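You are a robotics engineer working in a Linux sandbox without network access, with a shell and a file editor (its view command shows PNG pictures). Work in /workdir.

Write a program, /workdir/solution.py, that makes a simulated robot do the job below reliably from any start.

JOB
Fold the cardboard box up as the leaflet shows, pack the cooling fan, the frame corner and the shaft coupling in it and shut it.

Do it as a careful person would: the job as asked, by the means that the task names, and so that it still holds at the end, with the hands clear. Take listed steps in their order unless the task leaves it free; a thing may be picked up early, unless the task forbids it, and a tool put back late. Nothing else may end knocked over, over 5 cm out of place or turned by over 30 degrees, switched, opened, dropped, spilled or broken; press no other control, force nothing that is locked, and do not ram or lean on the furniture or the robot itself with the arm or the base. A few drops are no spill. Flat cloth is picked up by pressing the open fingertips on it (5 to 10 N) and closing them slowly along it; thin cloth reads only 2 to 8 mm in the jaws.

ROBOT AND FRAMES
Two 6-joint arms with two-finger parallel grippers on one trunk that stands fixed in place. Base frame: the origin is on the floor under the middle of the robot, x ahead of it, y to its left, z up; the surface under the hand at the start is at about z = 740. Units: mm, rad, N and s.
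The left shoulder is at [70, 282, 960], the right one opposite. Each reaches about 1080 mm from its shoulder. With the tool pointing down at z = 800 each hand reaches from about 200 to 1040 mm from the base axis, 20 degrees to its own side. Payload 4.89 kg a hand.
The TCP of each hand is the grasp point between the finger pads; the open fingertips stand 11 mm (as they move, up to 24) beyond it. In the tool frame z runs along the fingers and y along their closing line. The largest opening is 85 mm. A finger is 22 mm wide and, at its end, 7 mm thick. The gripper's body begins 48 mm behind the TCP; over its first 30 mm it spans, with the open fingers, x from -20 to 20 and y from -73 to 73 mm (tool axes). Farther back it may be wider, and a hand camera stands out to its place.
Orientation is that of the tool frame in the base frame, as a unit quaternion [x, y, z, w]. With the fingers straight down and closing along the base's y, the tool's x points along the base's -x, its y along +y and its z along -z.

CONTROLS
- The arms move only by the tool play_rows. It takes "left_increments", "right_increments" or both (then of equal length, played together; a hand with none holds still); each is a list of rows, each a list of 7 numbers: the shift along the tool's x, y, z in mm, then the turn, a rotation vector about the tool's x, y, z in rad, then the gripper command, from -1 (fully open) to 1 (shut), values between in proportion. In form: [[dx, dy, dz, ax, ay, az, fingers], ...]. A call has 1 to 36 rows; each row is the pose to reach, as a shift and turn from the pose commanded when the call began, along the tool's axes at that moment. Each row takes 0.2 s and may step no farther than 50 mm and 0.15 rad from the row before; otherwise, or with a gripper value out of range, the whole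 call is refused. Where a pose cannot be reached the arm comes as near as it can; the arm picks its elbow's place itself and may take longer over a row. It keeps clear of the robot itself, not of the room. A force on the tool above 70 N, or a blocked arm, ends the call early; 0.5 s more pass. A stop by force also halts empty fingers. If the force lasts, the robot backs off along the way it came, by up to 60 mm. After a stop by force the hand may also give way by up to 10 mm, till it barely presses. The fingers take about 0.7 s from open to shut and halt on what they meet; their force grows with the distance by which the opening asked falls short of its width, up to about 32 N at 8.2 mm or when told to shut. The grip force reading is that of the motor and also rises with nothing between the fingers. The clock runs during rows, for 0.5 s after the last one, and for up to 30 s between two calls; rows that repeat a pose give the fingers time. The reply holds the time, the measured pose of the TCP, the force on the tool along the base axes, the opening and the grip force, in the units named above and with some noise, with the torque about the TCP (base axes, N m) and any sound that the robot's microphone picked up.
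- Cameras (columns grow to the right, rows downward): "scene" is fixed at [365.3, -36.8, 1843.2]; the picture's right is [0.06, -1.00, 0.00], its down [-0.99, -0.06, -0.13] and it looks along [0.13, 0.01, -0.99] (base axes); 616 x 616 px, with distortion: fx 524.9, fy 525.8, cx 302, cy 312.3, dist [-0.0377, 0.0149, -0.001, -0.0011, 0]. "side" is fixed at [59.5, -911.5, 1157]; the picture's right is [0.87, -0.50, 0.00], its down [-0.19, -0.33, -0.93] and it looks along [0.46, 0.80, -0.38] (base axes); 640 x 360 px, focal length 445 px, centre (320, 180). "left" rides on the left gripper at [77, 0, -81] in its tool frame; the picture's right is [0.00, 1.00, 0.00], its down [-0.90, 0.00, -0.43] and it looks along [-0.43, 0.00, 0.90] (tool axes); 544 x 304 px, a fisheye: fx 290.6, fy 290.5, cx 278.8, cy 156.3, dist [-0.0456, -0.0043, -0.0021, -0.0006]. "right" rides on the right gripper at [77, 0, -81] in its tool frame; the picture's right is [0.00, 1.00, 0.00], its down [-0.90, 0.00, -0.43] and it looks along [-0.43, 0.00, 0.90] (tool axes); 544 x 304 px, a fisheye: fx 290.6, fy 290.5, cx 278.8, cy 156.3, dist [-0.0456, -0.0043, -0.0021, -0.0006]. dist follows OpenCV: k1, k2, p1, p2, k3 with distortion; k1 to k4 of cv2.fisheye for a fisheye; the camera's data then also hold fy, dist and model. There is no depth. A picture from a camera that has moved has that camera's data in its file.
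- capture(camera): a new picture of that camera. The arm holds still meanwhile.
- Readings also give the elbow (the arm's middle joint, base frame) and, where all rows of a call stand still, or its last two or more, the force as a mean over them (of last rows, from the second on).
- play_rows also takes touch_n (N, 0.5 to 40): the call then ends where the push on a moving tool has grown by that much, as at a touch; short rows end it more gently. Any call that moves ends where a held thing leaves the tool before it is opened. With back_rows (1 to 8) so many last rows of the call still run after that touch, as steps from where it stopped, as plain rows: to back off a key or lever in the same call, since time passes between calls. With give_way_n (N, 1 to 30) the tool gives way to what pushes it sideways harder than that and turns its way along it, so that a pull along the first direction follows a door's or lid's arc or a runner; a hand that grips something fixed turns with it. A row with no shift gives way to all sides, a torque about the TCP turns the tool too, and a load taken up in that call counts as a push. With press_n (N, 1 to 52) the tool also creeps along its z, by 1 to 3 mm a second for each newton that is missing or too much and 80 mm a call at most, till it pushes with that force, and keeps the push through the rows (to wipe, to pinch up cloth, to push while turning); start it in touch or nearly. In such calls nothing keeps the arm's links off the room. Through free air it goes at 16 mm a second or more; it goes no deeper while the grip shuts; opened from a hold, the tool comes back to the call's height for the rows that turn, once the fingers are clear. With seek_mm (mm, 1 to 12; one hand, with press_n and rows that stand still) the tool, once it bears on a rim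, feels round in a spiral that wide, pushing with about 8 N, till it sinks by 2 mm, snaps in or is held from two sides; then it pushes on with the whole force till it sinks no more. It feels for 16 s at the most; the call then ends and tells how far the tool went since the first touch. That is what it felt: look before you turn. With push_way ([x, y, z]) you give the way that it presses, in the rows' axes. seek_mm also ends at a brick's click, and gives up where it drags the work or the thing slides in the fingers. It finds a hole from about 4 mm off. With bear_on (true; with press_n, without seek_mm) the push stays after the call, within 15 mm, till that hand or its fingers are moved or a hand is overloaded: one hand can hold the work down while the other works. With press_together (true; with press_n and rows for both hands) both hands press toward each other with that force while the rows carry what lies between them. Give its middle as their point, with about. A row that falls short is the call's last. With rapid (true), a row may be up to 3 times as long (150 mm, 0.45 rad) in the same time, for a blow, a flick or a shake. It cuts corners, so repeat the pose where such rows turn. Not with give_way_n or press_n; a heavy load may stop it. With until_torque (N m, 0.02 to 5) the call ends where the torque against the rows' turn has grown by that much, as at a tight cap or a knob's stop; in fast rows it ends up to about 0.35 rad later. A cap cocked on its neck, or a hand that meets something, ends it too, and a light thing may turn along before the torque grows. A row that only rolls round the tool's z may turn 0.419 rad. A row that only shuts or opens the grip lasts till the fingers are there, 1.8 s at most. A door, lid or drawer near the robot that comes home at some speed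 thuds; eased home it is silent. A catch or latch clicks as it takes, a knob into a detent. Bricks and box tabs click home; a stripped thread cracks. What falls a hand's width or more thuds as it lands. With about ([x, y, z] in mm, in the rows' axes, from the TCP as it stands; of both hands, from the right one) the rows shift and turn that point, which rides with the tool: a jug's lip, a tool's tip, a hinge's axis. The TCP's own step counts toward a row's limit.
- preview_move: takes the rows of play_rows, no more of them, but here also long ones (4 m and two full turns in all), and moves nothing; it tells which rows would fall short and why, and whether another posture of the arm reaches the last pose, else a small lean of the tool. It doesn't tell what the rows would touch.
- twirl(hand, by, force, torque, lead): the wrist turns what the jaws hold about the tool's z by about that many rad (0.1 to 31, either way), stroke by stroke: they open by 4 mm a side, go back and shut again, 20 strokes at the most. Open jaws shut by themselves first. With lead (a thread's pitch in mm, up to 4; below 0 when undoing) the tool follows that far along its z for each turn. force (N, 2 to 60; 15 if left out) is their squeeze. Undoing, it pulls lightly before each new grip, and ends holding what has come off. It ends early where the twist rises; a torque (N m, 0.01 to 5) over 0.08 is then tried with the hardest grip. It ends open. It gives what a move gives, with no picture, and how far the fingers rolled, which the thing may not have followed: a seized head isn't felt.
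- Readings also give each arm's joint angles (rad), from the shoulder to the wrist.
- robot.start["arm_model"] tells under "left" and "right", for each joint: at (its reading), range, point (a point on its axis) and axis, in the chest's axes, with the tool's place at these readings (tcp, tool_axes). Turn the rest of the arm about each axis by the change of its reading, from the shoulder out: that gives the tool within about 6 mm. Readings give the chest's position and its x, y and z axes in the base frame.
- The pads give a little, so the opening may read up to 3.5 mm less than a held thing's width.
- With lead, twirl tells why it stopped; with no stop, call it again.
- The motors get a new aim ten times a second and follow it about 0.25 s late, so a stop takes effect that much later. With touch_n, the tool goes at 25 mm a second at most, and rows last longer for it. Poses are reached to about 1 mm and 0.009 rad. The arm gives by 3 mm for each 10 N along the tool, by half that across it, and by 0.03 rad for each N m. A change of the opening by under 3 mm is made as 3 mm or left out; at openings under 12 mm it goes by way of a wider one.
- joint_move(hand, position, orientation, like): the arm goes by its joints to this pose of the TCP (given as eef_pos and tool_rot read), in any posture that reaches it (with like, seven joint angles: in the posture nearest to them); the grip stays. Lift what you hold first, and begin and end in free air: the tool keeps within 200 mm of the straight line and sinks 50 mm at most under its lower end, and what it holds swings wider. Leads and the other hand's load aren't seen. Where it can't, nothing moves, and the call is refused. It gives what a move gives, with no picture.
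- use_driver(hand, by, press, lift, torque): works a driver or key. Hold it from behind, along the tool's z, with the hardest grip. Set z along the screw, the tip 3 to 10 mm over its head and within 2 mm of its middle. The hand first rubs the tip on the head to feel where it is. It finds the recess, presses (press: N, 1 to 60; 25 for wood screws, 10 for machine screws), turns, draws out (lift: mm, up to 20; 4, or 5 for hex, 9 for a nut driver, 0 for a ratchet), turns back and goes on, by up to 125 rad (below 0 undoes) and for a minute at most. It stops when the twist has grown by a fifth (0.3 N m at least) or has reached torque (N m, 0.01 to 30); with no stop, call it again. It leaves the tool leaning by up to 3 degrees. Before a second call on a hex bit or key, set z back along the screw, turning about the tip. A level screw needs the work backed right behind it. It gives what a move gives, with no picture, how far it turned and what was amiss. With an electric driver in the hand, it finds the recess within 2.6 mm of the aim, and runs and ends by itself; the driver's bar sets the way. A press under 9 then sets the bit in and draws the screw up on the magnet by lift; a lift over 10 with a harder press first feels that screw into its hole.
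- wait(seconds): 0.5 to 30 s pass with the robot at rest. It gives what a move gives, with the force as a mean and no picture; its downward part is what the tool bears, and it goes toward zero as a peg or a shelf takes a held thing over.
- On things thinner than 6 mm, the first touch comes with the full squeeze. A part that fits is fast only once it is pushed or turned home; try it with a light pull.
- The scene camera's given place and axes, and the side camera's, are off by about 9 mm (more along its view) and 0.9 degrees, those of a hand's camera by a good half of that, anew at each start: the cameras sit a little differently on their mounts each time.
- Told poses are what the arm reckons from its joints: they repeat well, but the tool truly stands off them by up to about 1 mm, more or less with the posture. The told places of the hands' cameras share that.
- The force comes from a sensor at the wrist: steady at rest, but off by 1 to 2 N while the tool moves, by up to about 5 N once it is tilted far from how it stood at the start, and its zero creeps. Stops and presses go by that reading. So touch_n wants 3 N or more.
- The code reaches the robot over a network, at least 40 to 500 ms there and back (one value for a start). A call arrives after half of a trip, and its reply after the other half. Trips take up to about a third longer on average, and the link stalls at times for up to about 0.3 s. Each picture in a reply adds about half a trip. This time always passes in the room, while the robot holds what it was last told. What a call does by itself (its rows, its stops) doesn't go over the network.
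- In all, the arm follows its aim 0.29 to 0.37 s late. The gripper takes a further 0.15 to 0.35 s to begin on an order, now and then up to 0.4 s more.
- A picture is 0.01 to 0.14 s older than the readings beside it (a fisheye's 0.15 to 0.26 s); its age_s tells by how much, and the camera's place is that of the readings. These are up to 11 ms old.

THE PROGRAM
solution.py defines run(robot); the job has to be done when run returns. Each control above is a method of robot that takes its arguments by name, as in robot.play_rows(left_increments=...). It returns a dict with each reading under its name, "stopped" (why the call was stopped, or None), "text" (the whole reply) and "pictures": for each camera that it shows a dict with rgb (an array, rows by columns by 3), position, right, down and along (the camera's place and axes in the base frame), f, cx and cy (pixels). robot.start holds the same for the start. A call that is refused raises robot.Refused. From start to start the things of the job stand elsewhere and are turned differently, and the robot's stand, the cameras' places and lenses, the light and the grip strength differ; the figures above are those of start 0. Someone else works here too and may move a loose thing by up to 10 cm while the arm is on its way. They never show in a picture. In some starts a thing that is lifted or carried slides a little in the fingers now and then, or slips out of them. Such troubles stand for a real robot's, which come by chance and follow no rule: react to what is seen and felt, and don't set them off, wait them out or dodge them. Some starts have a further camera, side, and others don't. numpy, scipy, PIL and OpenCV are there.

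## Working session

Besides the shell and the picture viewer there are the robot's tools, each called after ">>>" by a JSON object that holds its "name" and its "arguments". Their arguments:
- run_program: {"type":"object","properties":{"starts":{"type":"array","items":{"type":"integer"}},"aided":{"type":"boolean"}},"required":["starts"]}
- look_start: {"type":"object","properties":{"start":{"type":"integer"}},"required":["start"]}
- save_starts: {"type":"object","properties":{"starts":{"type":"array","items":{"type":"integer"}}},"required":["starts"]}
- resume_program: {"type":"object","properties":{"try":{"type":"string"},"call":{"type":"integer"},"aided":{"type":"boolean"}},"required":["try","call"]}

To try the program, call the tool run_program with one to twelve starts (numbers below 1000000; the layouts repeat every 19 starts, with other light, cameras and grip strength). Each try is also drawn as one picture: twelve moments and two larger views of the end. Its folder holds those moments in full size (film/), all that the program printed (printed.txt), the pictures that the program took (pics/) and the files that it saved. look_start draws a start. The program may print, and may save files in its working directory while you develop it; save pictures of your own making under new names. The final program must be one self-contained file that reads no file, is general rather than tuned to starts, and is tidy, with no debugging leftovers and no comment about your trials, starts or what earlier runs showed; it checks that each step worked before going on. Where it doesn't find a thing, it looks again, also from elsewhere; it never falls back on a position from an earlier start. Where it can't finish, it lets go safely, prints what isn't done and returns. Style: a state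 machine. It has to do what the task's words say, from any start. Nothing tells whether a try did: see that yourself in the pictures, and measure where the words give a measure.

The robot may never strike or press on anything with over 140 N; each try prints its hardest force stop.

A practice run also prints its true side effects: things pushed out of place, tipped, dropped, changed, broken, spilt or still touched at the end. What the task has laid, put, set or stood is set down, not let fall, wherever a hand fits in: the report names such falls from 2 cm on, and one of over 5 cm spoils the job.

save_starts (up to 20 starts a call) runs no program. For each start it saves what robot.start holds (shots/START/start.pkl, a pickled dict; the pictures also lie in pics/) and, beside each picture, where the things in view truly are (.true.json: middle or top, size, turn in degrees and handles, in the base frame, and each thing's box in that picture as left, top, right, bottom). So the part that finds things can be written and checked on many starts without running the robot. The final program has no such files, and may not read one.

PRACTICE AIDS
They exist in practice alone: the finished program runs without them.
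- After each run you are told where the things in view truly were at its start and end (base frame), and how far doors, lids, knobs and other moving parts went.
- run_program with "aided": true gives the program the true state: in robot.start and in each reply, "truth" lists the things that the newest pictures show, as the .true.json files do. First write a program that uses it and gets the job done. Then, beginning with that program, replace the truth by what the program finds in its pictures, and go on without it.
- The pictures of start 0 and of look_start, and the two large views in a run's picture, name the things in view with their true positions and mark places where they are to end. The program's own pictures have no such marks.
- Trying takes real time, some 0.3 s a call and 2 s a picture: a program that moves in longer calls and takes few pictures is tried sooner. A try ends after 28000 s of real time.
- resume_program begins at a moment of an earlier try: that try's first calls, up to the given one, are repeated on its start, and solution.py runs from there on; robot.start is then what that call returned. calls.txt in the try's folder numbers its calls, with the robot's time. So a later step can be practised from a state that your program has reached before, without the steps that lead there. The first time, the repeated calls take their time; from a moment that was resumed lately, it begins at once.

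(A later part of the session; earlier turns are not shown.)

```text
truly, parts that move: cardboard box left side turns from 90 (shut) to 0 (open) degrees: -0 at the start, -0 to 152.4 on the way, 89.5 at the end; cardboard box left front ear turns from 90 (shut) to 0 (open) degrees: -0 at the start, -56.5 to 156 on the way, 89.6 at the end; cardboard box front wall turns from 90 (shut) to 0 (open) degrees: -0 at the start, -0 to 90.5 on the way, 89.5 at the end; cardboard box wall top turns from 90 (shut) to 0 (open) degrees: -0 at the start, -0 to 98 on the way, 89.2 at the end; cardboard box inner wall turns from 90 (shut) to 0 (open) degrees: 0 at the start, 0 to 110.3 on the way, 90 at the end; cardboard box left back ear turns from 90 (shut) to 0 (open) degrees: 0 at the start, -56.5 to 157.8 on the way, 89.5 at the end; cardboard box back wall turns from 90 (shut) to 0 (open) degrees: -0 at the start, -0.1 to 90.5 on the way, 87.7 at the end; cardboard box right side turns from 90 (shut) to 0 (open) degrees: -0 at the start, -0 to 149 on the way, 89.2 at the end

start 5: the program ran to its end; ended at 799 s after 285 calls; force stops 0; side effects: none; picture: runs/048_start5/film.png
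truly, at the start (base frame, mm): cardboard box middle [472.0, -186.0, 741.0], turned 174.0 degrees; cooling fan middle [669.0, 101.0, 758.0], turned -134.0 degrees; cardboard box inside top [472.0, -188.0, 743.0], turned 174.0 degrees; frame corner middle [613.0, 166.0, 762.0], turned -148.0 degrees; shaft coupling middle [558.0, 231.0, 763.0], turned -140.0 degrees; cardboard box left back ear middle [584.0, -307.0, 741.0], turned to 0.0 degrees (shut 90.0, open 0.0); cardboard box leaflet middle [812.0, -261.0, 873.0], turned -103.0 degrees; cardboard box left side middle [596.0, -200.0, 741.0], turned to 0.0 degrees (shut 90.0, open 0.0); cardboard box left lid wing middle [561.0, -414.0, 741.0], turned to 0.0 degrees (shut 90.0, open 0.0); cardboard box back wall middle [460.0, -294.0, 741.0], turned to -0.0 degrees (shut 90.0, open 0.0); spares board middle [613.0, 166.0, 744.0], turned -140.0 degrees; cardboard box lid middle [449.0, -398.0, 741.0], turned to 0.0 degrees (shut 90.0, open 0.0); cardboard box left front ear middle [608.0, -93.0, 741.0], turned to -0.0 degrees (shut 90.0, open 0.0); cardboard box lid flap middle [437.0, -497.0, 741.0], turned to 0.0 degrees (shut 90.0, open 0.0); cardboard box front wall middle [485.0, -77.0, 741.0], turned to -0.0 degrees (shut 90.0, open 0.0); cardboard box right back ear middle [337.0, -279.0, 741.0], turned to 0.0 degrees (shut 90.0, open 0.0)
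truly, at the end (base frame, mm): cardboard box middle [539.0, -56.0, 741.0], turned 180.0 degrees; cooling fan middle [590.0, -60.0, 753.0], turned -91.0 degrees; cardboard box inside top [539.0, -57.0, 743.0], turned 180.0 degrees; frame corner middle [535.0, -78.0, 757.0], turned -92.0 degrees; shaft coupling middle [486.0, -60.0, 758.0], turned -139.0 degrees; cardboard box wall top middle [540.0, 23.0, 796.0], turned to 91.8 degrees (shut 90.0, open 0.0); cardboard box lid middle [539.0, -63.0, 798.0], turned to 91.1 degrees (shut 90.0, open 0.0); cardboard box lid flap middle [540.0, 15.0, 777.0], turned to 88.5 degrees (shut 90.0, open 0.0); cardboard box right front ear middle [473.0, 23.0, 769.0], turned to 89.6 degrees (shut 90.0, open 0.0); cardboard box front wall middle [540.0, 26.0, 769.0], turned to 89.5 degrees (shut 90.0, open 0.0); cardboard box inner wall middle [540.0, 19.0, 769.0], turned to 87.4 degrees (shut 90.0, open 0.0); cardboard box right lid wing middle [448.0, -58.0, 777.0], turned to 92.2 degrees (shut 90.0, open 0.0); cardboard box right side middle [443.0, -55.0, 769.0], turned to 89.7 degrees (shut 90.0, open 0.0); cardboard box left front ear middle [607.0, 22.0, 769.0], turned to 89.6 degrees (shut 90.0, open 0.0); cardboard box left lid wing middle [630.0, -60.0, 777.0], turned to 92.7 degrees (shut 90.0, open 0.0); cardboard box left side middle [636.0, -56.0, 769.0], turned to 90.0 degrees (shut 90.0, open 0.0)
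truly, parts that move: cardboard box left back ear turns from 90 (shut) to 0 (open) degrees: 0 at the start, -58.4 to 157.6 on the way, 89.5 at the end; cardboard box left side turns from 90 (shut) to 0 (open) degrees: 0 at the start, 0 to 153.1 on the way, 90 at the end; cardboard box left lid wing turns from 90 (shut) to 0 (open) degrees: 0 at the start, 0 to 93.7 on the way, 92.7 at the end; cardboard box back wall turns from 90 (shut) to 0 (open) degrees: -0 at the start, -0.1 to 90.5 on the way, 87.6 at the end; cardboard box lid turns from 90 (shut) to 0 (open) degrees: 0 at the start, -1.4 to 91.1 on the way, 91.1 at the end; cardboard box left front ear turns from 90 (shut) to 0 (open) degrees: -0 at the start, -58.4 to 157 on the way, 89.6 at the end; cardboard box lid flap turns from 90 (shut) to 0 (open) degrees: 0 at the start, 0 to 104.3 on the way, 88.5 at the end; cardboard box front wall turns from 90 (shut) to 0 (open) degrees: -0 at the start, -0 to 90.4 on the way, 89.5 at the end

start 8: the program ran to its end; ended at 437 s after 191 calls; force stops 0; side effects: none; picture: runs/048_start8/film.png
truly, at the start (base frame, mm): cardboard box middle [431.0, -305.0, 741.0], turned -145.0 degrees; cooling fan middle [339.0, 105.0, 758.0], turned 86.0 degrees; cardboard box inside top [432.0, -306.0, 743.0], turned -145.0 degrees; frame corner middle [422.0, 89.0, 762.0], turned 72.0 degrees; shaft coupling middle [506.0, 74.0, 763.0], turned 80.0 degrees; cardboard box left lid wing middle [647.0, -418.0, 741.0], turned to 0.0 degrees (shut 90.0, open 0.0); cardboard box lid middle [552.0, -480.0, 741.0], turned to 0.0 degrees (shut 90.0, open 0.0); cardboard box lid flap middle [609.0, -562.0, 741.0], turned to 0.0 degrees (shut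 90.0, open 0.0); cardboard box left back ear middle [594.0, -323.0, 741.0], turned to 0.0 degrees (shut 90.0, open 0.0); cardboard box back wall middle [493.0, -395.0, 741.0], turned to -0.0 degrees (shut 90.0, open 0.0); cardboard box leaflet middle [797.0, -274.0, 873.0], turned -92.0 degrees; cardboard box right lid wing middle [461.0, -547.0, 741.0], turned to 0.0 degrees (shut 90.0, open 0.0); spares board middle [422.0, 89.0, 744.0], turned 80.0 degrees; cardboard box right back ear middle [390.0, -464.0, 741.0], turned to 0.0 degrees (shut 90.0, open 0.0); cardboard box left side middle [533.0, -234.0, 741.0], turned to 0.0 degrees (shut 90.0, open 0.0); cardboard box left front ear middle [471.0, -146.0, 741.0], turned to -0.0 degrees (shut 90.0, open 0.0)
truly, at the end (base frame, mm): cardboard box middle [472.0, -257.0, 741.0], turned -180.0 degrees; cooling fan middle [339.0, 105.0, 758.0], turned 86.0 degrees; cardboard box inside top [472.0, -259.0, 743.0], turned -180.0 degrees; frame corner middle [422.0, 89.0, 762.0], turned 72.0 degrees; shaft coupling middle [506.0, 74.0, 763.0], turned 80.0 degrees; cardboard box right front ear middle [403.0, -177.0, 770.0], turned to 84.9 degrees (shut 90.0, open 0.0); cardboard box right back ear middle [405.0, -339.0, 770.0], turned to 84.4 degrees (shut 90.0, open 0.0); cardboard box left front ear middle [540.0, -175.0, 770.0], turned to 84.3 degrees (shut 90.0, open 0.0); cardboard box inner wall middle [471.0, -87.0, 748.0], turned to 2.2 degrees (shut 90.0, open 0.0); cardboard box wall top middle [471.0, -117.0, 742.0], turned to 9.5 degrees (shut 90.0, open 0.0); cardboard box front wall middle [472.0, -148.0, 741.0], turned to -0.0 degrees (shut 90.0, open 0.0); cardboard box lid middle [474.0, -470.0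, 742.0], turned to -0.2 degrees (shut 90.0, open 0.0); cardboard box right side middle [375.0, -258.0, 769.0], turned to 87.4 degrees (shut 90.0, open 0.0); cardboard box right lid wing middle [361.0, -475.0, 742.0], turned to 0.0 degrees (shut 90.0, open 0.0); cardboard box back wall middle [473.0, -366.0, 742.0], turned to 0.1 degrees (shut 90.0, open 0.0); cardboard box left back ear middle [541.0, -337.0, 770.0], turned to 84.6 degrees (shut 90.0, open 0.0)
truly, parts that move: cardboard box left lid wing turns from 90 (shut) to 0 (open) degrees: 0 at the start, 0 to 0 on the way, 0 at the end; cardboard box lid turns from 90 (shut) to 0 (open) degrees: 0 at the start, -0.4 to 0.1 on the way, -0.2 at the end; cardboard box lid flap turns from 90 (shut) to 0 (open) degrees: 0 at the start, 0 to 0 on the way, 0 at the end; cardboard box left back ear turns from 90 (shut) to 0 (open) degrees: 0 at the start, -54.5 to 157.1 on the way, 84.6 at the end; cardboard box back wall turns from 90 (shut) to 0 (open) degrees: -0 at the start, -0.1 to 0.4 on the way, 0.1 at the end; cardboard box right lid wing turns from 90 (shut) to 0 (open) degrees: 0 at the start, 0 to 0 on the way, 0 at the end; cardboard box right back ear turns from 90 (shut) to 0 (open) degrees: 0 at the start, -47.9 to 156.5 on the way, 84.4 at the end; cardboard box left side turns from 90 (shut) to 0 (open) degrees: 0 at the start, 0 to 151.5 on the way, 88.3 at the end

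start 12: the program ran to its end; ended at 421 s after 180 calls; force stops 0; side effects: none; picture: runs/048_start12/film.png
truly, at the start (base frame, mm): cardboard box middle [397.0, -55.0, 741.0], turned 179.0 degrees; cooling fan middle [353.0, 381.0, 758.0], turned 21.0 degrees; cardboard box inside top [397.0, -57.0, 743.0], turned 179.0 degrees; frame corner middle [375.0, 299.0, 762.0], turned 7.0 degrees; shaft coupling middle [397.0, 216.0, 763.0], turned 15.0 degrees; cardboard box leaflet middle [778.0, -12.0, 873.0], turned -96.0 degrees; cardboard box left side middle [522.0, -58.0, 741.0], turned to 0.0 degrees (shut 90.0, open 0.0); cardboard box left front ear middle [524.0, 50.0, 741.0], turned to -0.0 degrees (shut 90.0, open 0.0); cardboard box left back ear middle [519.0, -166.0, 741.0], turned to 0.0 degrees (shut 90.0, open 0.0); cardboard box front wall middle [400.0, 54.0, 741.0], turned to -0.0 degrees (shut 90.0, open 0.0); cardboard box wall top middle [400.0, 85.0, 741.0], turned to -0.0 degrees (shut 90.0, open 0.0); cardboard box inner wall middle [401.0, 115.0, 741.0], turned to 0.0 degrees (shut 90.0, open 0.0); cardboard box back wall middle [395.0, -165.0, 741.0], turned to -0.0 degrees (shut 90.0, open 0.0); spares board middle [375.0, 299.0, 744.0], turned 15.0 degrees; cardboard box left lid wing middle [506.0, -274.0, 741.0], turned to 0.0 degrees (shut 90.0, open 0.0); cardboard box lid middle [393.0, -268.0, 741.0], turned to 0.0 degrees (shut 90.0, open 0.0)
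truly, at the end (base frame, mm): cardboard box middle [526.0, -26.0, 741.0], turned 170.0 degrees; cooling fan middle [353.0, 381.0, 758.0], turned 21.0 degrees; cardboard box inside top [526.0, -28.0, 743.0], turned 170.0 degrees; frame corner middle [375.0, 299.0, 762.0], turned 7.0 degrees; shaft coupling middle [397.0, 216.0, 763.0], turned 15.0 degrees; cardboard box right front ear middle [473.0, 65.0, 770.0], turned to 84.6 degrees (shut 90.0, open 0.0); cardboard box right back ear middle [445.0, -94.0, 770.0], turned to 84.6 degrees (shut 90.0, open 0.0); cardboard box left front ear middle [607.0, 41.0, 769.0], turned to 84.8 degrees (shut 90.0, open 0.0); cardboard box inner wall middle [556.0, 141.0, 749.0], turned to 2.3 degrees (shut 90.0, open 0.0); cardboard box wall top middle [551.0, 112.0, 742.0], turned to 10.8 degrees (shut 90.0, open 0.0); cardboard box front wall middle [545.0, 81.0, 741.0], turned to -0.0 degrees (shut 90.0, open 0.0); cardboard box lid middle [489.0, -236.0, 742.0], turned to -0.2 degrees (shut 90.0, open 0.0); cardboard box right side middle [430.0, -9.0, 769.0], turned to 88.4 degrees (shut 90.0, open 0.0); cardboard box right lid wing middle [377.0, -220.0, 742.0], turned to 0.1 degrees (shut 90.0, open 0.0); cardboard box back wall middle [507.0, -134.0, 742.0], turned to 0.2 degrees (shut 90.0, open 0.0); cardboard box left back ear middle [579.0, -118.0, 769.0], turned to 84.6 degrees (shut 90.0, open 0.0)
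truly, parts that move: cardboard box left side turns from 90 (shut) to 0 (open) degrees: 0 at the start, 0 to 154.1 on the way, 89.1 at the end; cardboard box left front ear turns from 90 (shut) to 0 (open) degrees: -0 at the start, -61.2 to 157 on the way, 84.8 at the end; cardboard box left back ear turns from 90 (shut) to 0 (open) degrees: 0 at the start, -61.2 to 157.4 on the way, 84.6 at the end; cardboard box front wall turns from 90 (shut) to 0 (open) degrees: -0 at the start, -0.1 to 5.9 on the way, -0 at the end; cardboard box wall top turns from 90 (shut) to 0 (open) degrees: -0 at the start, -0 to 18.4 on the way, 10.8 at the end; cardboard box inner wall turns from 90 (shut) to 0 (open) degrees: 0 at the start, -0.7 to 14.8 on the way, 2.3 at the end; cardboard box back wall turns from 90 (shut) to 0 (open) degrees: -0 at the start, -0 to 0.4 on the way, 0.2 at the end; cardboard box left lid wing turns from 90 (shut) to 0 (open) degrees: 0 at the start, 0 to 0 on the way, 0 at the end

start 13: the program ran to its end; ended at 813 s after 325 calls; force stops 0; side effects: none; picture: runs/048_start13/film.png
truly, at the start (base frame, mm): cardboard box middle [512.0, -220.0, 741.0], turned -165.0 degrees; cooling fan middle [727.0, 127.0, 758.0], turned -74.0 degrees; cardboard box inside top [512.0, -222.0, 743.0], turned -165.0 degrees; frame corner middle [643.0, 112.0, 762.0], turned -88.0 degrees; shaft coupling middle [559.0, 97.0, 763.0], turned -80.0 degrees; cardboard box back wall middle [541.0, -326.0, 741.0], turned to -0.0 degrees (shut 90.0, open 0.0); cardboard box lid middle [568.0, -426.0, 741.0], turned to 0.0 degrees (shut 90.0, open 0.0); cardboard box left back ear middle [660.0, -291.0, 741.0], turned to 0.0 degrees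 (shut 90.0, open 0.0); cardboard box left lid wing middle [678.0, -400.0, 741.0], turned to 0.0 degrees (shut 90.0, open 0.0); cardboard box right back ear middle [421.0, -357.0, 741.0], turned to 0.0 degrees (shut 90.0, open 0.0); cardboard box left side middle [632.0, -188.0, 741.0], turned to 0.0 degrees (shut 90.0, open 0.0); cardboard box right lid wing middle [460.0, -459.0, 741.0], turned to 0.0 degrees (shut 90.0, open 0.0); cardboard box right side middle [392.0, -253.0, 741.0], turned to 0.0 degrees (shut 90.0, open 0.0); spares board middle [643.0, 112.0, 744.0], turned -80.0 degrees; cardboard box lid flap middle [594.0, -522.0, 741.0], turned to 0.0 degrees (shut 90.0, open 0.0); cardboard box front wall middle [483.0, -115.0, 741.0], turned to -0.0 degrees (shut 90.0, open 0.0)
truly, at the end (base frame, mm): cardboard box middle [579.0, -215.0, 741.0], turned 180.0 degrees; cooling fan middle [629.0, -219.0, 753.0], turned -90.0 degrees; cardboard box inside top [579.0, -216.0, 743.0], turned 180.0 degrees; frame corner middle [579.0, -236.0, 757.0], turned -91.0 degrees; shaft coupling middle [526.0, -219.0, 758.0], turned -80.0 degrees; cardboard box wall top middle [579.0, -136.0, 796.0], turned to 92.2 degrees (shut 90.0, open 0.0); cardboard box lid middle [579.0, -222.0, 795.0], turned to 93.4 degrees (shut 90.0, open 0.0); cardboard box right front ear middle [512.0, -136.0, 769.0], turned to 89.6 degrees (shut 90.0, open 0.0); cardboard box lid flap middle [579.0, -145.0, 770.0], turned to 86.4 degrees (shut 90.0, open 0.0); cardboard box front wall middle [579.0, -133.0, 769.0], turned to 89.5 degrees (shut 90.0, open 0.0); cardboard box inner wall middle [579.0, -140.0, 769.0], turned to 87.1 degrees (shut 90.0, open 0.0); cardboard box right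 lid wing middle [488.0, -219.0, 774.0], turned to 92.0 degrees (shut 90.0, open 0.0); cardboard box right side middle [482.0, -215.0, 769.0], turned to 89.5 degrees (shut 90.0, open 0.0); cardboard box left front ear middle [647.0, -137.0, 769.0], turned to 89.6 degrees (shut 90.0, open 0.0); cardboard box left lid wing middle [670.0, -219.0, 774.0], turned to 92.8 degrees (shut 90.0, open 0.0); cardboard box left side middle [676.0, -215.0, 769.0], turned to 89.5 degrees (shut 90.0, open 0.0)
truly, parts that move: cardboard box back wall turns from 90 (shut) to 0 (open) degrees: -0 at the start, -0 to 90.5 on the way, 87.8 at the end; cardboard box lid turns from 90 (shut) to 0 (open) degrees: 0 at the start, -1.3 to 93.4 on the way, 93.4 at the end; cardboard box left back ear turns from 90 (shut) to 0 (open) degrees: 0 at the start, -60.2 to 156.1 on the way, 89.5 at the end; cardboard box left lid wing turns from 90 (shut) to 0 (open) degrees: 0 at the start, 0 to 93.8 on the way, 92.8 at the end; cardboard box right back ear turns from 90 (shut) to 0 (open) degrees: 0 at the start, -50.4 to 156.9 on the way, 89.5 at the end; cardboard box left side turns from 90 (shut) to 0 (open) degrees: 0 at the start, 0 to 153.7 on the way, 89.5 at the end; cardboard box right lid wing turns from 90 (shut) to 0 (open) degrees: 0 at the start, 0 to 93.1 on the way, 92 at the end; cardboard box right side turns from 90 (shut) to 0 (open) degrees: 0 at the start, 0 to 150.2 on the way, 89.5 at the end

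start 14: the program ran to its end; ended at 633 s after 270 calls; force stops 0; side effects: none; picture: runs/048_start14/film.png
truly, at the start (base frame, mm): cardboard box middle [480.0, -55.0, 741.0], turned -161.0 degrees; cooling fan middle [414.0, 257.0, 758.0], turned 141.0 degrees; cardboard box inside top [480.0, -57.0, 743.0], turned -161.0 degrees; frame corner middle [474.0, 318.0, 762.0], turned 127.0 degrees; shaft coupling middle [534.0, 378.0, 763.0], turned 135.0 degrees; spares board middle [474.0, 318.0, 744.0], turned 135.0 degrees; cardboard box back wall middle [516.0, -158.0, 741.0], turned to -0.0 degrees (shut 90.0, open 0.0); cardboard box left back ear middle [632.0, -115.0, 741.0], turned to 0.0 degrees (shut 90.0, open 0.0); cardboard box left side middle [597.0, -14.0, 741.0], turned to 0.0 degrees (shut 90.0, open 0.0); cardboard box lid middle [551.0, -256.0, 741.0], turned to 0.0 degrees (shut 90.0, open 0.0); cardboard box left lid wing middle [658.0, -222.0, 741.0], turned to 0.0 degrees (shut 90.0, open 0.0); cardboard box leaflet middle [825.0, -157.0, 873.0], turned -96.0 degrees; cardboard box right back ear middle [398.0, -198.0, 741.0], turned to 0.0 degrees (shut 90.0, open 0.0); cardboard box front wall middle [443.0, 48.0, 741.0], turned to -0.0 degrees (shut 90.0, open 0.0); cardboard box right side middle [362.0, -97.0, 741.0], turned to 0.0 degrees (shut 90.0, open 0.0); cardboard box left front ear middle [561.0, 87.0, 741.0], turned to -0.0 degrees (shut 90.0, open 0.0)
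truly, at the end (base frame, mm): cardboard box middle [535.0, -20.0, 741.0], turned 170.0 degrees; cooling fan middle [583.0, -33.0, 753.0], turned 80.0 degrees; cardboard box inside top [535.0, -22.0, 743.0], turned 170.0 degrees; frame corner middle [534.0, -6.0, 757.0], turned 79.0 degrees; shaft coupling middle [481.0, -14.0, 758.0], turned 125.0 degrees; cardboard box wall top middle [549.0, 57.0, 797.0], turned to 87.5 degrees (shut 90.0, open 0.0); cardboard box lid middle [534.0, -27.0, 797.0], turned to 91.8 degrees (shut 90.0, open 0.0); cardboard box lid flap middle [548.0, 49.0, 775.0], turned to 87.9 degrees (shut 90.0, open 0.0); cardboard box right front ear middle [483.0, 69.0, 769.0], turned to 89.6 degrees (shut 90.0, open 0.0); cardboard box inner wall middle [549.0, 53.0, 770.0], turned to 91.8 degrees (shut 90.0, open 0.0); cardboard box front wall middle [550.0, 60.0, 769.0], turned to 89.5 degrees (shut 90.0, open 0.0); cardboard box right lid wing middle [445.0, -7.0, 776.0], turned to 92.6 degrees (shut 90.0, open 0.0); cardboard box right side middle [440.0, -3.0, 769.0], turned to 89.4 degrees (shut 90.0, open 0.0); cardboard box left front ear middle [616.0, 45.0, 769.0], turned to 89.6 degrees (shut 90.0, open 0.0); cardboard box left lid wing middle [624.0, -40.0, 776.0], turned to 93.0 degrees (shut 90.0, open 0.0); cardboard box left side middle [630.0, -38.0, 769.0], turned to 89.7 degrees (shut 90.0, open 0.0)
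truly, parts that move: cardboard box back wall turns from 90 (shut) to 0 (open) degrees: -0 at the start, -0.1 to 90.5 on the way, 87.7 at the end; cardboard box left back ear turns from 90 (shut) to 0 (open) degrees: 0 at the start, -59 to 156.6 on the way, 89.5 at the end; cardboard box left side turns from 90 (shut) to 0 (open) degrees: 0 at the start, 0 to 153.3 on the way, 89.7 at the end; cardboard box lid turns from 90 (shut) to 0 (open) degrees: 0 at the start, -1.4 to 91.8 on the way, 91.8 at the end; cardboard box left lid wing turns from 90 (shut) to 0 (open) degrees: 0 at the start, 0 to 93.9 on the way, 93 at the end; cardboard box right back ear turns from 90 (shut) to 0 (open) degrees: 0 at the start, -52 to 156.5 on the way, 89.5 at the end; cardboard box front wall turns from 90 (shut) to 0 (open) degrees: -0 at the start, -0 to 90.5 on the way, 89.5 at the end; cardboard box right side turns from 90 (shut) to 0 (open) degrees: 0 at the start, 0 to 150.7 on the way, 89.4 at the end

start 15: the program ran to its end; ended at 698 s after 271 calls; force stops 0; side effects: none; picture: runs/048_start15/film.png
truly, at the start (base frame, mm): cardboard box middle [428.0, -38.0, 741.0], turned -178.0 degrees; cooling fan middle [650.0, 244.0, 758.0], turned -102.0 degrees; cardboard box inside top [428.0, -40.0, 743.0], turned -178.0 degrees; frame corner middle [569.0, 271.0, 762.0], turned -116.0 degrees; shaft coupling middle [488.0, 298.0, 763.0], turned -108.0 degrees; cardboard box left back ear middle [555.0, -142.0, 741.0], turned to 0.0 degrees (shut 90.0, open 0.0); spares board middle [569.0, 271.0, 744.0], turned -108.0 degrees; cardboard box left side middle [552.0, -34.0, 741.0], turned to 0.0 degrees (shut 90.0, open 0.0); cardboard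 box back wall middle [431.0, -148.0, 741.0], turned to -0.0 degrees (shut 90.0, open 0.0); cardboard box left lid wing middle [548.0, -251.0, 741.0], turned to 0.0 degrees (shut 90.0, open 0.0); cardboard box lid middle [435.0, -251.0, 741.0], turned to 0.0 degrees (shut 90.0, open 0.0); cardboard box leaflet middle [836.0, -138.0, 873.0], turned -105.0 degrees; cardboard box left front ear middle [549.0, 73.0, 741.0], turned to -0.0 degrees (shut 90.0, open 0.0); cardboard box inner wall middle [423.0, 132.0, 741.0], turned to 0.0 degrees (shut 90.0, open 0.0); cardboard box right back ear middle [307.0, -150.0, 741.0], turned to 0.0 degrees (shut 90.0, open 0.0); cardboard box lid flap middle [438.0, -351.0, 741.0], turned to 0.0 degrees (shut 90.0, open 0.0)
truly, at the end (base frame, mm): cardboard box middle [544.0, -62.0, 741.0], turned 160.0 degrees; cooling fan middle [588.0, -84.0, 753.0], turned -109.0 degrees; cardboard box inside top [543.0, -63.0, 743.0], turned 160.0 degrees; frame corner middle [532.0, -83.0, 757.0], turned -111.0 degrees; shaft coupling middle [493.0, -48.0, 758.0], turned -128.0 degrees; cardboard box wall top middle [571.0, 12.0, 797.0], turned to 86.9 degrees (shut 90.0, open 0.0); cardboard box lid middle [542.0, -68.0, 798.0], turned to 91.5 degrees (shut 90.0, open 0.0); cardboard box lid flap middle [568.0, 4.0, 776.0], turned to 88.2 degrees (shut 90.0, open 0.0); cardboard box right front ear middle [508.0, 35.0, 769.0], turned to 89.6 degrees (shut 90.0, open 0.0); cardboard box inner wall middle [570.0, 8.0, 770.0], turned to 92.4 degrees (shut 90.0, open 0.0); cardboard box front wall middle [573.0, 15.0, 769.0], turned to 89.5 degrees (shut 90.0, open 0.0); cardboard box right lid wing middle [457.0, -33.0, 777.0], turned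 to 92.4 degrees (shut 90.0, open 0.0); cardboard box left front ear middle [634.0, -11.0, 769.0], turned to 89.6 degrees (shut 90.0, open 0.0); cardboard box right side middle [453.0, -28.0, 769.0], turned to 89.8 degrees (shut 90.0, open 0.0); cardboard box left lid wing middle [628.0, -96.0, 777.0], turned to 92.7 degrees (shut 90.0, open 0.0); cardboard box left side middle [635.0, -95.0, 769.0], turned to 89.9 degrees (shut 90.0, open 0.0)
truly, parts that move: cardboard box left back ear turns from 90 (shut) to 0 (open) degrees: 0 at the start, -62.4 to 157.2 on the way, 89.5 at the end; cardboard box left side turns from 90 (shut) to 0 (open) degrees: 0 at the start, 0 to 154.6 on the way, 89.9 at the end; cardboard box back wall turns from 90 (shut) to 0 (open) degrees: -0 at the start, -0.3 to 90.5 on the way, 87.6 at the end; cardboard box left lid wing turns from 90 (shut) to 0 (open) degrees: 0 at the start, 0 to 93.8 on the way, 92.7 at the end; cardboard box lid turns from 90 (shut) to 0 (open) degrees: 0 at the start, -1.1 to 91.5 on the way, 91.5 at the end; cardboard box left front ear turns from 90 (shut) to 0 (open) degrees: -0 at the start, -62.5 to 157.5 on the way, 89.6 at the end; cardboard box inner wall turns from 90 (shut) to 0 (open) degrees: 0 at the start, 0 to 109.4 on the way, 92.4 at the end; cardboard box right back ear turns from 90 (shut) to 0 (open) degrees: 0 at the start, -52.3 to 157.3 on the way, 89.5 at the end

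start 16: the program ran to its end; ended at 428 s after 195 calls; force stops 0; side effects: none; picture: runs/048_start16/film.png
truly, at the start (base frame, mm): cardboard box middle [405.0, -161.0, 741.0], turned 164.0 degrees; cooling fan middle [355.0, 280.0, 758.0], turned -19.0 degrees; cardboard box inside top [404.0, -163.0, 743.0], turned 164.0 degrees; frame corner middle [319.0, 203.0, 762.0], turned -33.0 degrees; shaft coupling middle [284.0, 126.0, 763.0], turned -25.0 degrees; cardboard box leaflet middle [707.0, -95.0, 873.0], turned -83.0 degrees; cardboard box left side middle [524.0, -196.0, 741.0], turned to 0.0 degrees (shut 90.0, open 0.0); cardboard box left front ear middle [554.0, -93.0, 741.0], turned to -0.0 degrees (shut 90.0, open 0.0); cardboard box left back ear middle [494.0, -299.0, 741.0], turned to 0.0 degrees (shut 90.0, open 0.0); trial print middle [930.0, 350.0, 785.0], turned -76.0 degrees; printed cone middle [910.0, 430.0, 775.0], turned -90.0 degrees; cardboard box front wall middle [435.0, -56.0, 741.0], turned to -0.0 degrees (shut 90.0, open 0.0); cardboard box wall top middle [444.0, -27.0, 741.0], turned to -0.0 degrees (shut 90.0, open 0.0); teal filament reel middle [880.0, 595.0, 773.0], turned -70.0 degrees; cardboard box inner wall middle [453.0, 3.0, 741.0], turned to 0.0 degrees (shut 90.0, open 0.0); cardboard box back wall middle [374.0, -266.0, 741.0], turned to -0.0 degrees (shut 90.0, open 0.0)
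truly, at the end (base frame, mm): cardboard box middle [432.0, -152.0, 741.0], turned 180.0 degrees; cooling fan middle [355.0, 280.0, 758.0], turned -19.0 degrees; cardboard box inside top [432.0, -154.0, 743.0], turned 180.0 degrees; frame corner middle [319.0, 203.0, 762.0], turned -33.0 degrees; shaft coupling middle [284.0, 126.0, 763.0], turned -25.0 degrees; cardboard box right front ear middle [365.0, -71.0, 770.0], turned to 84.2 degrees (shut 90.0, open 0.0); cardboard box right back ear middle [364.0, -233.0, 770.0], turned to 84.3 degrees (shut 90.0, open 0.0); cardboard box left front ear middle [500.0, -71.0, 770.0], turned to 84.5 degrees (shut 90.0, open 0.0); cardboard box inner wall middle [433.0, 18.0, 746.0], turned to 2.0 degrees (shut 90.0, open 0.0); cardboard box wall top middle [433.0, -12.0, 742.0], turned to 6.0 degrees (shut 90.0, open 0.0); cardboard box front wall middle [433.0, -43.0, 742.0], turned to 0.3 degrees (shut 90.0, open 0.0); cardboard box lid middle [432.0, -365.0, 742.0], turned to -0.2 degrees (shut 90.0, open 0.0); cardboard box right side middle [335.0, -152.0, 769.0], turned to 88.9 degrees (shut 90.0, open 0.0); cardboard box right lid wing middle [319.0, -368.0, 742.0], turned to 0.0 degrees (shut 90.0, open 0.0); cardboard box back wall middle [432.0, -261.0, 742.0], turned to 0.1 degrees (shut 90.0, open 0.0); cardboard box left back ear middle [500.0, -233.0, 770.0], turned to 84.4 degrees (shut 90.0, open 0.0)
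truly, parts that move: cardboard box left side turns from 90 (shut) to 0 (open) degrees: 0 at the start, 0 to 152.9 on the way, 88.9 at the end; cardboard box left front ear turns from 90 (shut) to 0 (open) degrees: -0 at the start, -57.6 to 157.9 on the way, 84.5 at the end; cardboard box left back ear turns from 90 (shut) to 0 (open) degrees: 0 at the start, -57.6 to 156.7 on the way, 84.4 at the end; cardboard box front wall turns from 90 (shut) to 0 (open) degrees: -0 at the start, -0.1 to 4.3 on the way, 0.3 at the end; cardboard box wall top turns from 90 (shut) to 0 (open) degrees: -0 at the start, -0 to 20 on the way, 6 at the end; cardboard box inner wall turns from 90 (shut) to 0 (open) degrees: 0 at the start, -0.7 to 15.1 on the way, 2 at the end; cardboard box back wall turns from 90 (shut) to 0 (open) degrees: -0 at the start, -0.3 to 0.4 on the way, 0.1 at the end; cardboard box left lid wing turns from 90 (shut) to 0 (open) degrees: 0 at the start, 0 to 0 on the way, 0 at the end

start 17: the program ran to its end; ended at 682 s after 271 calls; force stops 0; side effects: none; picture: runs/048_start17/film.png
truly, at the start (base frame, mm): cardboard box middle [534.0, -306.0, 741.0], turned 177.0 degrees; cooling fan middle [503.0, 206.0, 758.0], turned 71.0 degrees; cardboard box inside top [534.0, -308.0, 743.0], turned 177.0 degrees; frame corner middle [580.0, 170.0, 762.0], turned 57.0 degrees; shaft coupling middle [658.0, 134.0, 763.0], turned 65.0 degrees; spares board middle [580.0, 170.0, 744.0], turned 65.0 degrees; cardboard box front wall middle [539.0, -197.0, 741.0], turned to -0.0 degrees (shut 90.0, open 0.0); cardboard box wall top middle [541.0, -166.0, 741.0], turned to -0.0 degrees (shut 90.0, open 0.0); cardboard box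 left side middle [658.0, -312.0, 741.0], turned to 0.0 degrees (shut 90.0, open 0.0); cardboard box right side middle [410.0, -300.0, 741.0], turned to 0.0 degrees (shut 90.0, open 0.0); cardboard box back wall middle [529.0, -415.0, 741.0], turned to -0.0 degrees (shut 90.0, open 0.0); cardboard box inner wall middle [542.0, -135.0, 741.0], turned to 0.0 degrees (shut 90.0, open 0.0); cardboard box left front ear middle [663.0, -204.0, 741.0], turned to -0.0 degrees (shut 90.0, open 0.0); cardboard box right front ear middle [415.0, -193.0, 741.0], turned to -0.0 degrees (shut 90.0, open 0.0); cardboard box leaflet middle [821.0, -213.0, 873.0], turned -92.0 degrees; cardboard box left back ear middle [653.0, -419.0, 741.0], turned to 0.0 degrees (shut 90.0, open 0.0)
truly, at the end (base frame, mm): cardboard box middle [567.0, -250.0, 741.0], turned 179.0 degrees; cooling fan middle [617.0, -257.0, 753.0], turned 89.0 degrees; cardboard box inside top [567.0, -252.0, 743.0], turned 179.0 degrees; frame corner middle [567.0, -236.0, 757.0], turned 88.0 degrees; shaft coupling middle [514.0, -253.0, 758.0], turned 64.0 degrees; cardboard box wall top middle [568.0, -171.0, 797.0], turned to 88.8 degrees (shut 90.0, open 0.0); cardboard box lid middle [567.0, -257.0, 798.0], turned to 91.5 degrees (shut 90.0, open 0.0); cardboard box lid flap middle [568.0, -180.0, 776.0], turned to 88.2 degrees (shut 90.0, open 0.0); cardboard box right front ear middle [501.0, -170.0, 769.0], turned to 89.6 degrees (shut 90.0, open 0.0); cardboard box inner wall middle [568.0, -175.0, 770.0], turned to 90.5 degrees (shut 90.0, open 0.0); cardboard box front wall middle [569.0, -168.0, 769.0], turned to 89.5 degrees (shut 90.0, open 0.0); cardboard box right lid wing middle [476.0,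 -252.0, 776.0], turned to 91.7 degrees (shut 90.0, open 0.0); cardboard box right side middle [470.0, -248.0, 769.0], turned to 89.2 degrees (shut 90.0, open 0.0); cardboard box left front ear middle [636.0, -173.0, 769.0], turned to 89.6 degrees (shut 90.0, open 0.0); cardboard box left lid wing middle [658.0, -255.0, 776.0], turned to 92.8 degrees (shut 90.0, open 0.0); cardboard box left side middle [664.0, -252.0, 769.0], turned to 89.5 degrees (shut 90.0, open 0.0)
truly, parts that move: cardboard box front wall turns from 90 (shut) to 0 (open) degrees: -0 at the start, -0 to 90.5 on the way, 89.5 at the end; cardboard box wall top turns from 90 (shut) to 0 (open) degrees: -0 at the start, -0 to 97.5 on the way, 88.8 at the end; cardboard box left side turns from 90 (shut) to 0 (open) degrees: 0 at the start, 0 to 153.1 on the way, 89.5 at the end; cardboard box right side turns from 90 (shut) to 0 (open) degrees: 0 at the start, 0 to 149.8 on the way, 89.2 at the end; cardboard box back wall turns from 90 (shut) to 0 (open) degrees: -0 at the start, -0 to 90.5 on the way, 87.6 at the end; cardboard box inner wall turns from 90 (shut) to 0 (open) degrees: 0 at the start, 0 to 108.7 on the way, 90.5 at the end; cardboard box left front ear turns from 90 (shut) to 0 (open) degrees: -0 at the start, -58.4 to 156.5 on the way, 89.6 at the end; cardboard box right front ear turns from 90 (shut) to 0 (open) degrees: -0 at the start, -49.5 to 156 on the way, 89.6 at the end

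start 18: the program ran to its end; ended at 748 s after 307 calls; force stops 0; side effects: none; picture: runs/048_start18/film.png
truly, at the start (base frame, mm): cardboard box middle [412.0, -149.0, 741.0], turned -172.0 degrees; cooling fan middle [339.0, 156.0, 758.0], turned 108.0 degrees; cardboard box inside top [412.0, -151.0, 743.0], turned -172.0 degrees; frame corner middle [422.0, 173.0, 762.0], turned 94.0 degrees; shaft coupling middle [505.0, 190.0, 763.0], turned 102.0 degrees; cardboard box leaflet middle [682.0, -201.0, 873.0], turned -89.0 degrees; cardboard box left back ear middle [549.0, -238.0, 741.0], turned to 0.0 degrees (shut 90.0, open 0.0); cardboard box left lid wing middle [553.0, -348.0, 741.0], turned to 0.0 degrees (shut 90.0, open 0.0); cardboard box left side middle [535.0, -132.0, 741.0], turned to 0.0 degrees (shut 90.0, open 0.0); cardboard box back wall middle [427.0, -257.0, 741.0], turned to -0.0 degrees (shut 90.0, open 0.0); spares board middle [422.0, 173.0, 744.0], turned 102.0 degrees; cardboard box lid middle [441.0, -360.0, 741.0], turned to 0.0 degrees (shut 90.0, open 0.0); cardboard box lid flap middle [454.0, -459.0, 741.0], turned to 0.0 degrees (shut 90.0, open 0.0); cardboard box left front ear middle [520.0, -25.0, 741.0], turned to -0.0 degrees (shut 90.0, open 0.0); cardboard box right back ear middle [303.0, -272.0, 741.0], turned to 0.0 degrees (shut 90.0, open 0.0); cardboard box right lid wing middle [329.0, -379.0, 741.0], turned to 0.0 degrees (shut 90.0, open 0.0)
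truly, at the end (base frame, mm): cardboard box middle [420.0, -268.0, 741.0], turned -179.0 degrees; cooling fan middle [471.0, -272.0, 753.0], turned 91.0 degrees; cardboard box inside top [420.0, -269.0, 743.0], turned -179.0 degrees; frame corner middle [419.0, -254.0, 757.0], turned 90.0 degrees; shaft coupling middle [368.0, -273.0, 758.0], turned 101.0 degrees; cardboard box wall top middle [419.0, -189.0, 797.0], turned to 90.2 degrees (shut 90.0, open 0.0); cardboard box lid middle [420.0, -275.0, 798.0], turned to 91.5 degrees (shut 90.0, open 0.0); cardboard box lid flap middle [419.0, -197.0, 776.0], turned to 88.1 degrees (shut 90.0, open 0.0); cardboard box right front ear middle [352.0, -190.0, 769.0], turned to 89.6 degrees (shut 90.0, open 0.0); cardboard box inner wall middle [419.0, -193.0, 769.0], turned to 89.1 degrees (shut 90.0, open 0.0); cardboard box front wall middle [419.0, -186.0, 769.0], turned to 89.5 degrees (shut 90.0, open 0.0); cardboard box right lid wing middle [329.0, -272.0, 776.0], turned to 92.1 degrees (shut 90.0, open 0.0); cardboard box right side middle [323.0, -269.0, 769.0], turned to 89.6 degrees (shut 90.0, open 0.0); cardboard box left front ear middle [486.0, -189.0, 769.0], turned to 89.6 degrees (shut 90.0, open 0.0); cardboard box left lid wing middle [511.0, -270.0, 776.0], turned to 93.0 degrees (shut 90.0, open 0.0); cardboard box left side middle [516.0, -267.0, 769.0], turned to 89.8 degrees (shut 90.0, open 0.0)
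truly, parts that move: cardboard box left back ear turns from 90 (shut) to 0 (open) degrees: 0 at the start, -57.9 to 156.9 on the way, 89.5 at the end; cardboard box left lid wing turns from 90 (shut) to 0 (open) degrees: 0 at the start, 0 to 93.9 on the way, 93 at the end; cardboard box left side turns from 90 (shut) to 0 (open) degrees: 0 at the start, 0 to 152.8 on the way, 89.8 at the end; cardboard box back wall turns from 90 (shut) to 0 (open) degrees: -0 at the start, -0 to 90.5 on the way, 87.6 at the end; cardboard box lid turns from 90 (shut) to 0 (open) degrees: 0 at the start, -1.3 to 91.5 on the way, 91.5 at the end; cardboard box lid flap turns from 90 (shut) to 0 (open) degrees: 0 at the start, 0 to 107.2 on the way, 88.1 at the end; cardboard box left front ear turns from 90 (shut) to 0 (open) degrees: -0 at the start, -57.9 to 157.4 on the way, 89.6 at the end; cardboard box right back ear turns from 90 (shut) to 0 (open) degrees: 0 at the start, -50.4 to 156.8 on the way, 89.5 at the end
```

```bash
cd /workdir && cp -r src bak/src_048 && cat > tr.sh <<'E'
#!/bin/bash
for d in $(ls -d /workdir/runs/$1_start* | sort -t t -k4 -V); do echo "## $(basename $d) $(grep '^== end' $d/log.txt | cut -c8-)"; grep -E "^[A-Z_]+: |^While|^Not|Traceback|Error" $d/log.txt | cut -c1-120 | uniq -c | head -${2:-6}; done
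E
chmod +x tr.sh; ./tr.sh 048; for s in 8 12; do grep -A22 "^== FRONT_WALL" runs/048_start$s/log.txt | head -21 | cut -c1-190; done;  grep -A16 "^== FRONT_WALL" runs/048_start2/log.txt | cut -c1-190
```

```text
## 048_start1 #321 778s pics 64 {'SHUT3': 2}
      2 SHUT: the lid is not shut
## 048_start12 #180 421s pics 35 {'FRONT_WALL0': 5}
      1 FRONT_WALL: the front wall has not come up
      4 FRONT_WALL: the edge of the inner panel is not felt
      1 Not done: FRONT_WALL, INNER_WALL, BACK_WALL, FAR_WING, FLAP, NEAR_WING, STAND, PACK, SHUT
## 048_start13 #325 812s pics 62 {'INNER_WALL0': 1, 'PACK0': 1}
      1 INNER_WALL: the inner wall has sprung out again
      1 PACK: the cooling fan is not in the left hand
## 048_start14 #270 633s pics 49 {}
## 048_start15 #271 698s pics 49 {}
## 048_start16 #195 428s pics 38 {'NEAR_SIDE0': 1, 'FRONT_WALL0': 5}
      1 NEAR_SIDE: the edge of the near side panel is not felt
      1 FRONT_WALL: the front wall has not come up
      4 FRONT_WALL: the edge of the inner panel is not felt
      1 Not done: FRONT_WALL, INNER_WALL, BACK_WALL, FAR_WING, FLAP, NEAR_WING, STAND, PACK, SHUT
## 048_start17 #271 681s pics 51 {}
## 048_start18 #307 747s pics 61 {}
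## 048_start2 #268 665s pics 48 {}
## 048_start4 #303 772s pics 53 {'INNER_WALL0': 1}
      1 INNER_WALL: the tabs have not gone home
## 048_start5 #285 797s pics 53 {}
## 048_start8 #191 437s pics 39 {'FRONT_WALL0': 5}
      1 FRONT_WALL: the front wall has not come up
      4 FRONT_WALL: the edge of the inner panel is not felt
      1 Not done: FRONT_WALL, INNER_WALL, BACK_WALL, FAR_WING, FLAP, NEAR_WING, STAND, PACK, SHUT
== FRONT_WALL #102 266s pics 19 
    #104 268s R [  0.4 -46.2   3.9] F[-6.5  0.8 39.5] w0    
  #105 268s fit l q0.90 [90.] [ 484.4 -234.3   -0.1] moved [ 0.  -0.1  0. ] err [ 0.4  0.7 -0.1]   0.1s
    #106 271s L [  0.4 190.8  49.8] F[ 0.1 -0.1  0.1] w30    
    #107 274s L [ -0.2 191.   10.1] F[0.4 0.1 0.3] w30    
    #108 276s L [ -0.5 190.6   2.2] F[ 0.   0.  -0.3] w30 stopped in row 7 (left hand): touch   
    #109 277s L [  0.9 179.2   1.9] F[0.3 8.7 0.4] w31    
    #110 279s L [  0.8 165.2  43.4] F[1.9 9.5 2.7] w32  front=5 rim=20 inner=15  
    #111 280s L [ -0.4 189.4  29. ] F[ 0.2  0.  -0.1] w30  front=0 rim=4 inner=0  
    #112 282s L [  0.2 179.8   7.6] F[ 1.7  3.1 -0.5] w30    
    #113 289s L [ -0.4 109.1 171.2] F[ 0.2 -0.2 -1. ] w30  inner=2  
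    #114 290s L [-39.8 119.8 234.5] F[ 0.2 -0.1 -0.7] w85    
  #115 290s fit l q0.88 [88.] [ 484.3 -234.2    0. ] moved [-0.1  0.1  0.2] err [0.3 1.8 0. ] {'rim': 21, 'inner': 1}  0.1s
FRONT_WALL: the front wall has not come up
    #116 293s L [-39.3 119.7 285.2] F[ 0.2 -0.1 -1.1] w85    
    #117 297s R [  0.6 -45.1 106.4] F[-3.2 -2.4 -0.3] w0    
    #118 299s L [-40.2 119.9 235.3] F[ 0.2 -0.1  0. ] w85 R [ -40.  -189.5  235.6] F[-0.2  0.  -0.8] w85  rim=11  
  #120 299s fit l+r q0.82 [85. 79.] [ 484.8 -235.3    0. ] moved [ 0.5 -1.  -0. ] err [0.8 0.7 0. ]   0.1s
== FRONT_WALL #120 299s pics 23 
    #122 302s R [ -0.4 -44.3  72.3] F[-3.2 -2.7  0.1] w0    
    #123 305s R [ -0.2 -45.   16.8] F[-2.8 -2.9  0.1] w0    
== FRONT_WALL #102 268s pics 19 
    #104 270s R [ -0.1 -45.9   4.2] F[-2.4 -0.6 39.6] w0    
  #105 270s fit l q0.88 [88.] [525.8 -26.9 -10.3] moved [-0.  0.  0.] err [ 0.8  0.1 -0.3]   0.1s
    #106 273s L [  0.1 190.5  49.8] F[0.5 0.7 0.1] w30    
    #107 275s L [ -0.1 191.2  10.3] F[ 0.6  0.7 -0.3] w30    
    #108 277s L [ -0.4 190.8   2.9] F[-0.   0.8 -0.4] w30 stopped in row 6 (left hand): touch   
    #109 279s L [  0.9 181.1   2.3] F[0.9 8.2 0.6] w30    
    #110 281s L [  0.8 167.6  44.2] F[ 2.9 10.7  2.5] w31  front=6 rim=18 inner=15  
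    #111 283s L [  0.3 189.6  27.8] F[ 0.6  0.3 -0.5] w30  front=0 rim=3 inner=-1  
    #112 285s L [  0.  181.5   7.1] F[ 0.5  7.1 -0.1] w30    
    #113 292s L [ -0.2 109.  169.5] F[-0.1  0.4 -0.8] w30  rim=14 inner=2  
    #114 294s L [-39.3 119.7 235.6] F[ 0.7  0.  -0.7] w85    
  #115 294s fit l q0.85 [85.] [526.1 -26.1 -10.1] moved [0.3 0.8 0.1] err [ 1.1  0.9 -0.1] {'rim': 21, 'inner': 1}  0.1s
FRONT_WALL: the front wall has not come up
    #116 297s L [-39.7 119.2 286. ] F[ 0.6  0.2 -1. ] w85    
    #117 301s R [ -0.4 -45.6 103.9] F[ 0.4  1.4 -0.7] w0    
    #118 304s L [-40.1 119.2 235.3] F[ 0.3  0.2 -0.2] w85 R [ -40.6 -190.   234.4] F[ 0.3  0.1 -0.6] w85    
  #120 304s fit l+r q0.78 [83. 73.] [525.9 -27.1 -10.3] moved [-0.2 -1.  -0.2] err [ 0.9 -0.1 -0.3]   0.1s
== FRONT_WALL #120 304s pics 23 
    #122 307s R [  0.4 -45.5  72. ] F[0.9 1.1 0. ] w0    
    #123 310s R [  0.3 -44.6  15.6] F[ 0.8  1.2 -0.9] w0    
== FRONT_WALL #102 274s pics 19 
    #104 277s R [  1.8 -46.2   3.7] F[-2.5  3.2 38.1] w0    
  #105 277s fit l q0.81 [81.] [ 562.  -249.8   -0.9] moved [-0.  0. -0.] err [-1.   0.2  0.1] {'near side': 86}  0.1s
    #106 280s L [  1.1 190.9  49.6] F[ 0.7 -0.7  1.3] w30    
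    #107 282s L [ -0.2 190.9  10.7] F[ 0.6 -1.2  1.3] w30    
    #108 284s L [ -0.1 190.6   3.1] F[ 0.8 -0.1  3.8] w30 stopped in row 6 (left hand): touch   
    #109 286s L [ -0.2 178.4   3.3] F[ 1.4 11.3  1.5] w32    
    #110 288s L [  0.  161.8  45. ] F[-0.2  7.   4.6] w32  inner=17 rim=26  
    #111 290s L [  0.2 187.6  28.6] F[ 0.6 -0.9  2.2] w30  inner=2 rim=7  
    #112 292s L [  0.3 176.7   7.7] F[ 0.8 -0.6  3.1] w30    
    #113 298s L [  0.5 107.1 170.3] F[ 0.3 -1.1  1. ] w30  inner=5 front=45 rim=26 N.side=87  
    #114 300s L [-40.5 119.9 235.2] F[ 0.5 -1.2  0.2] w85    
  #115 300s fit l q0.76 [76.] [ 562.3 -250.    -0.8] moved [ 0.3 -0.2  0. ] err [-1.7  1.   0.2] {'near side': 86}  0.1s
== INNER_WALL #115 300s pics 21 
    #117 303s L [ -0.7 178.8 129.6] F[ 1.1 -1.8  3.1] w60    
    #118 309s L [-0.3 67.7 13.6] F[ 0.8 -2.7  4.4] w35  F.side=91 F.front ear=91 inner=55 front=90 rim=98 N.front ear=91 N.side=91  
    #119 316s L [-0.6 80.8 13.3] F[  0.6 -16.    0.4] w27  inner=99 rim=73  
```

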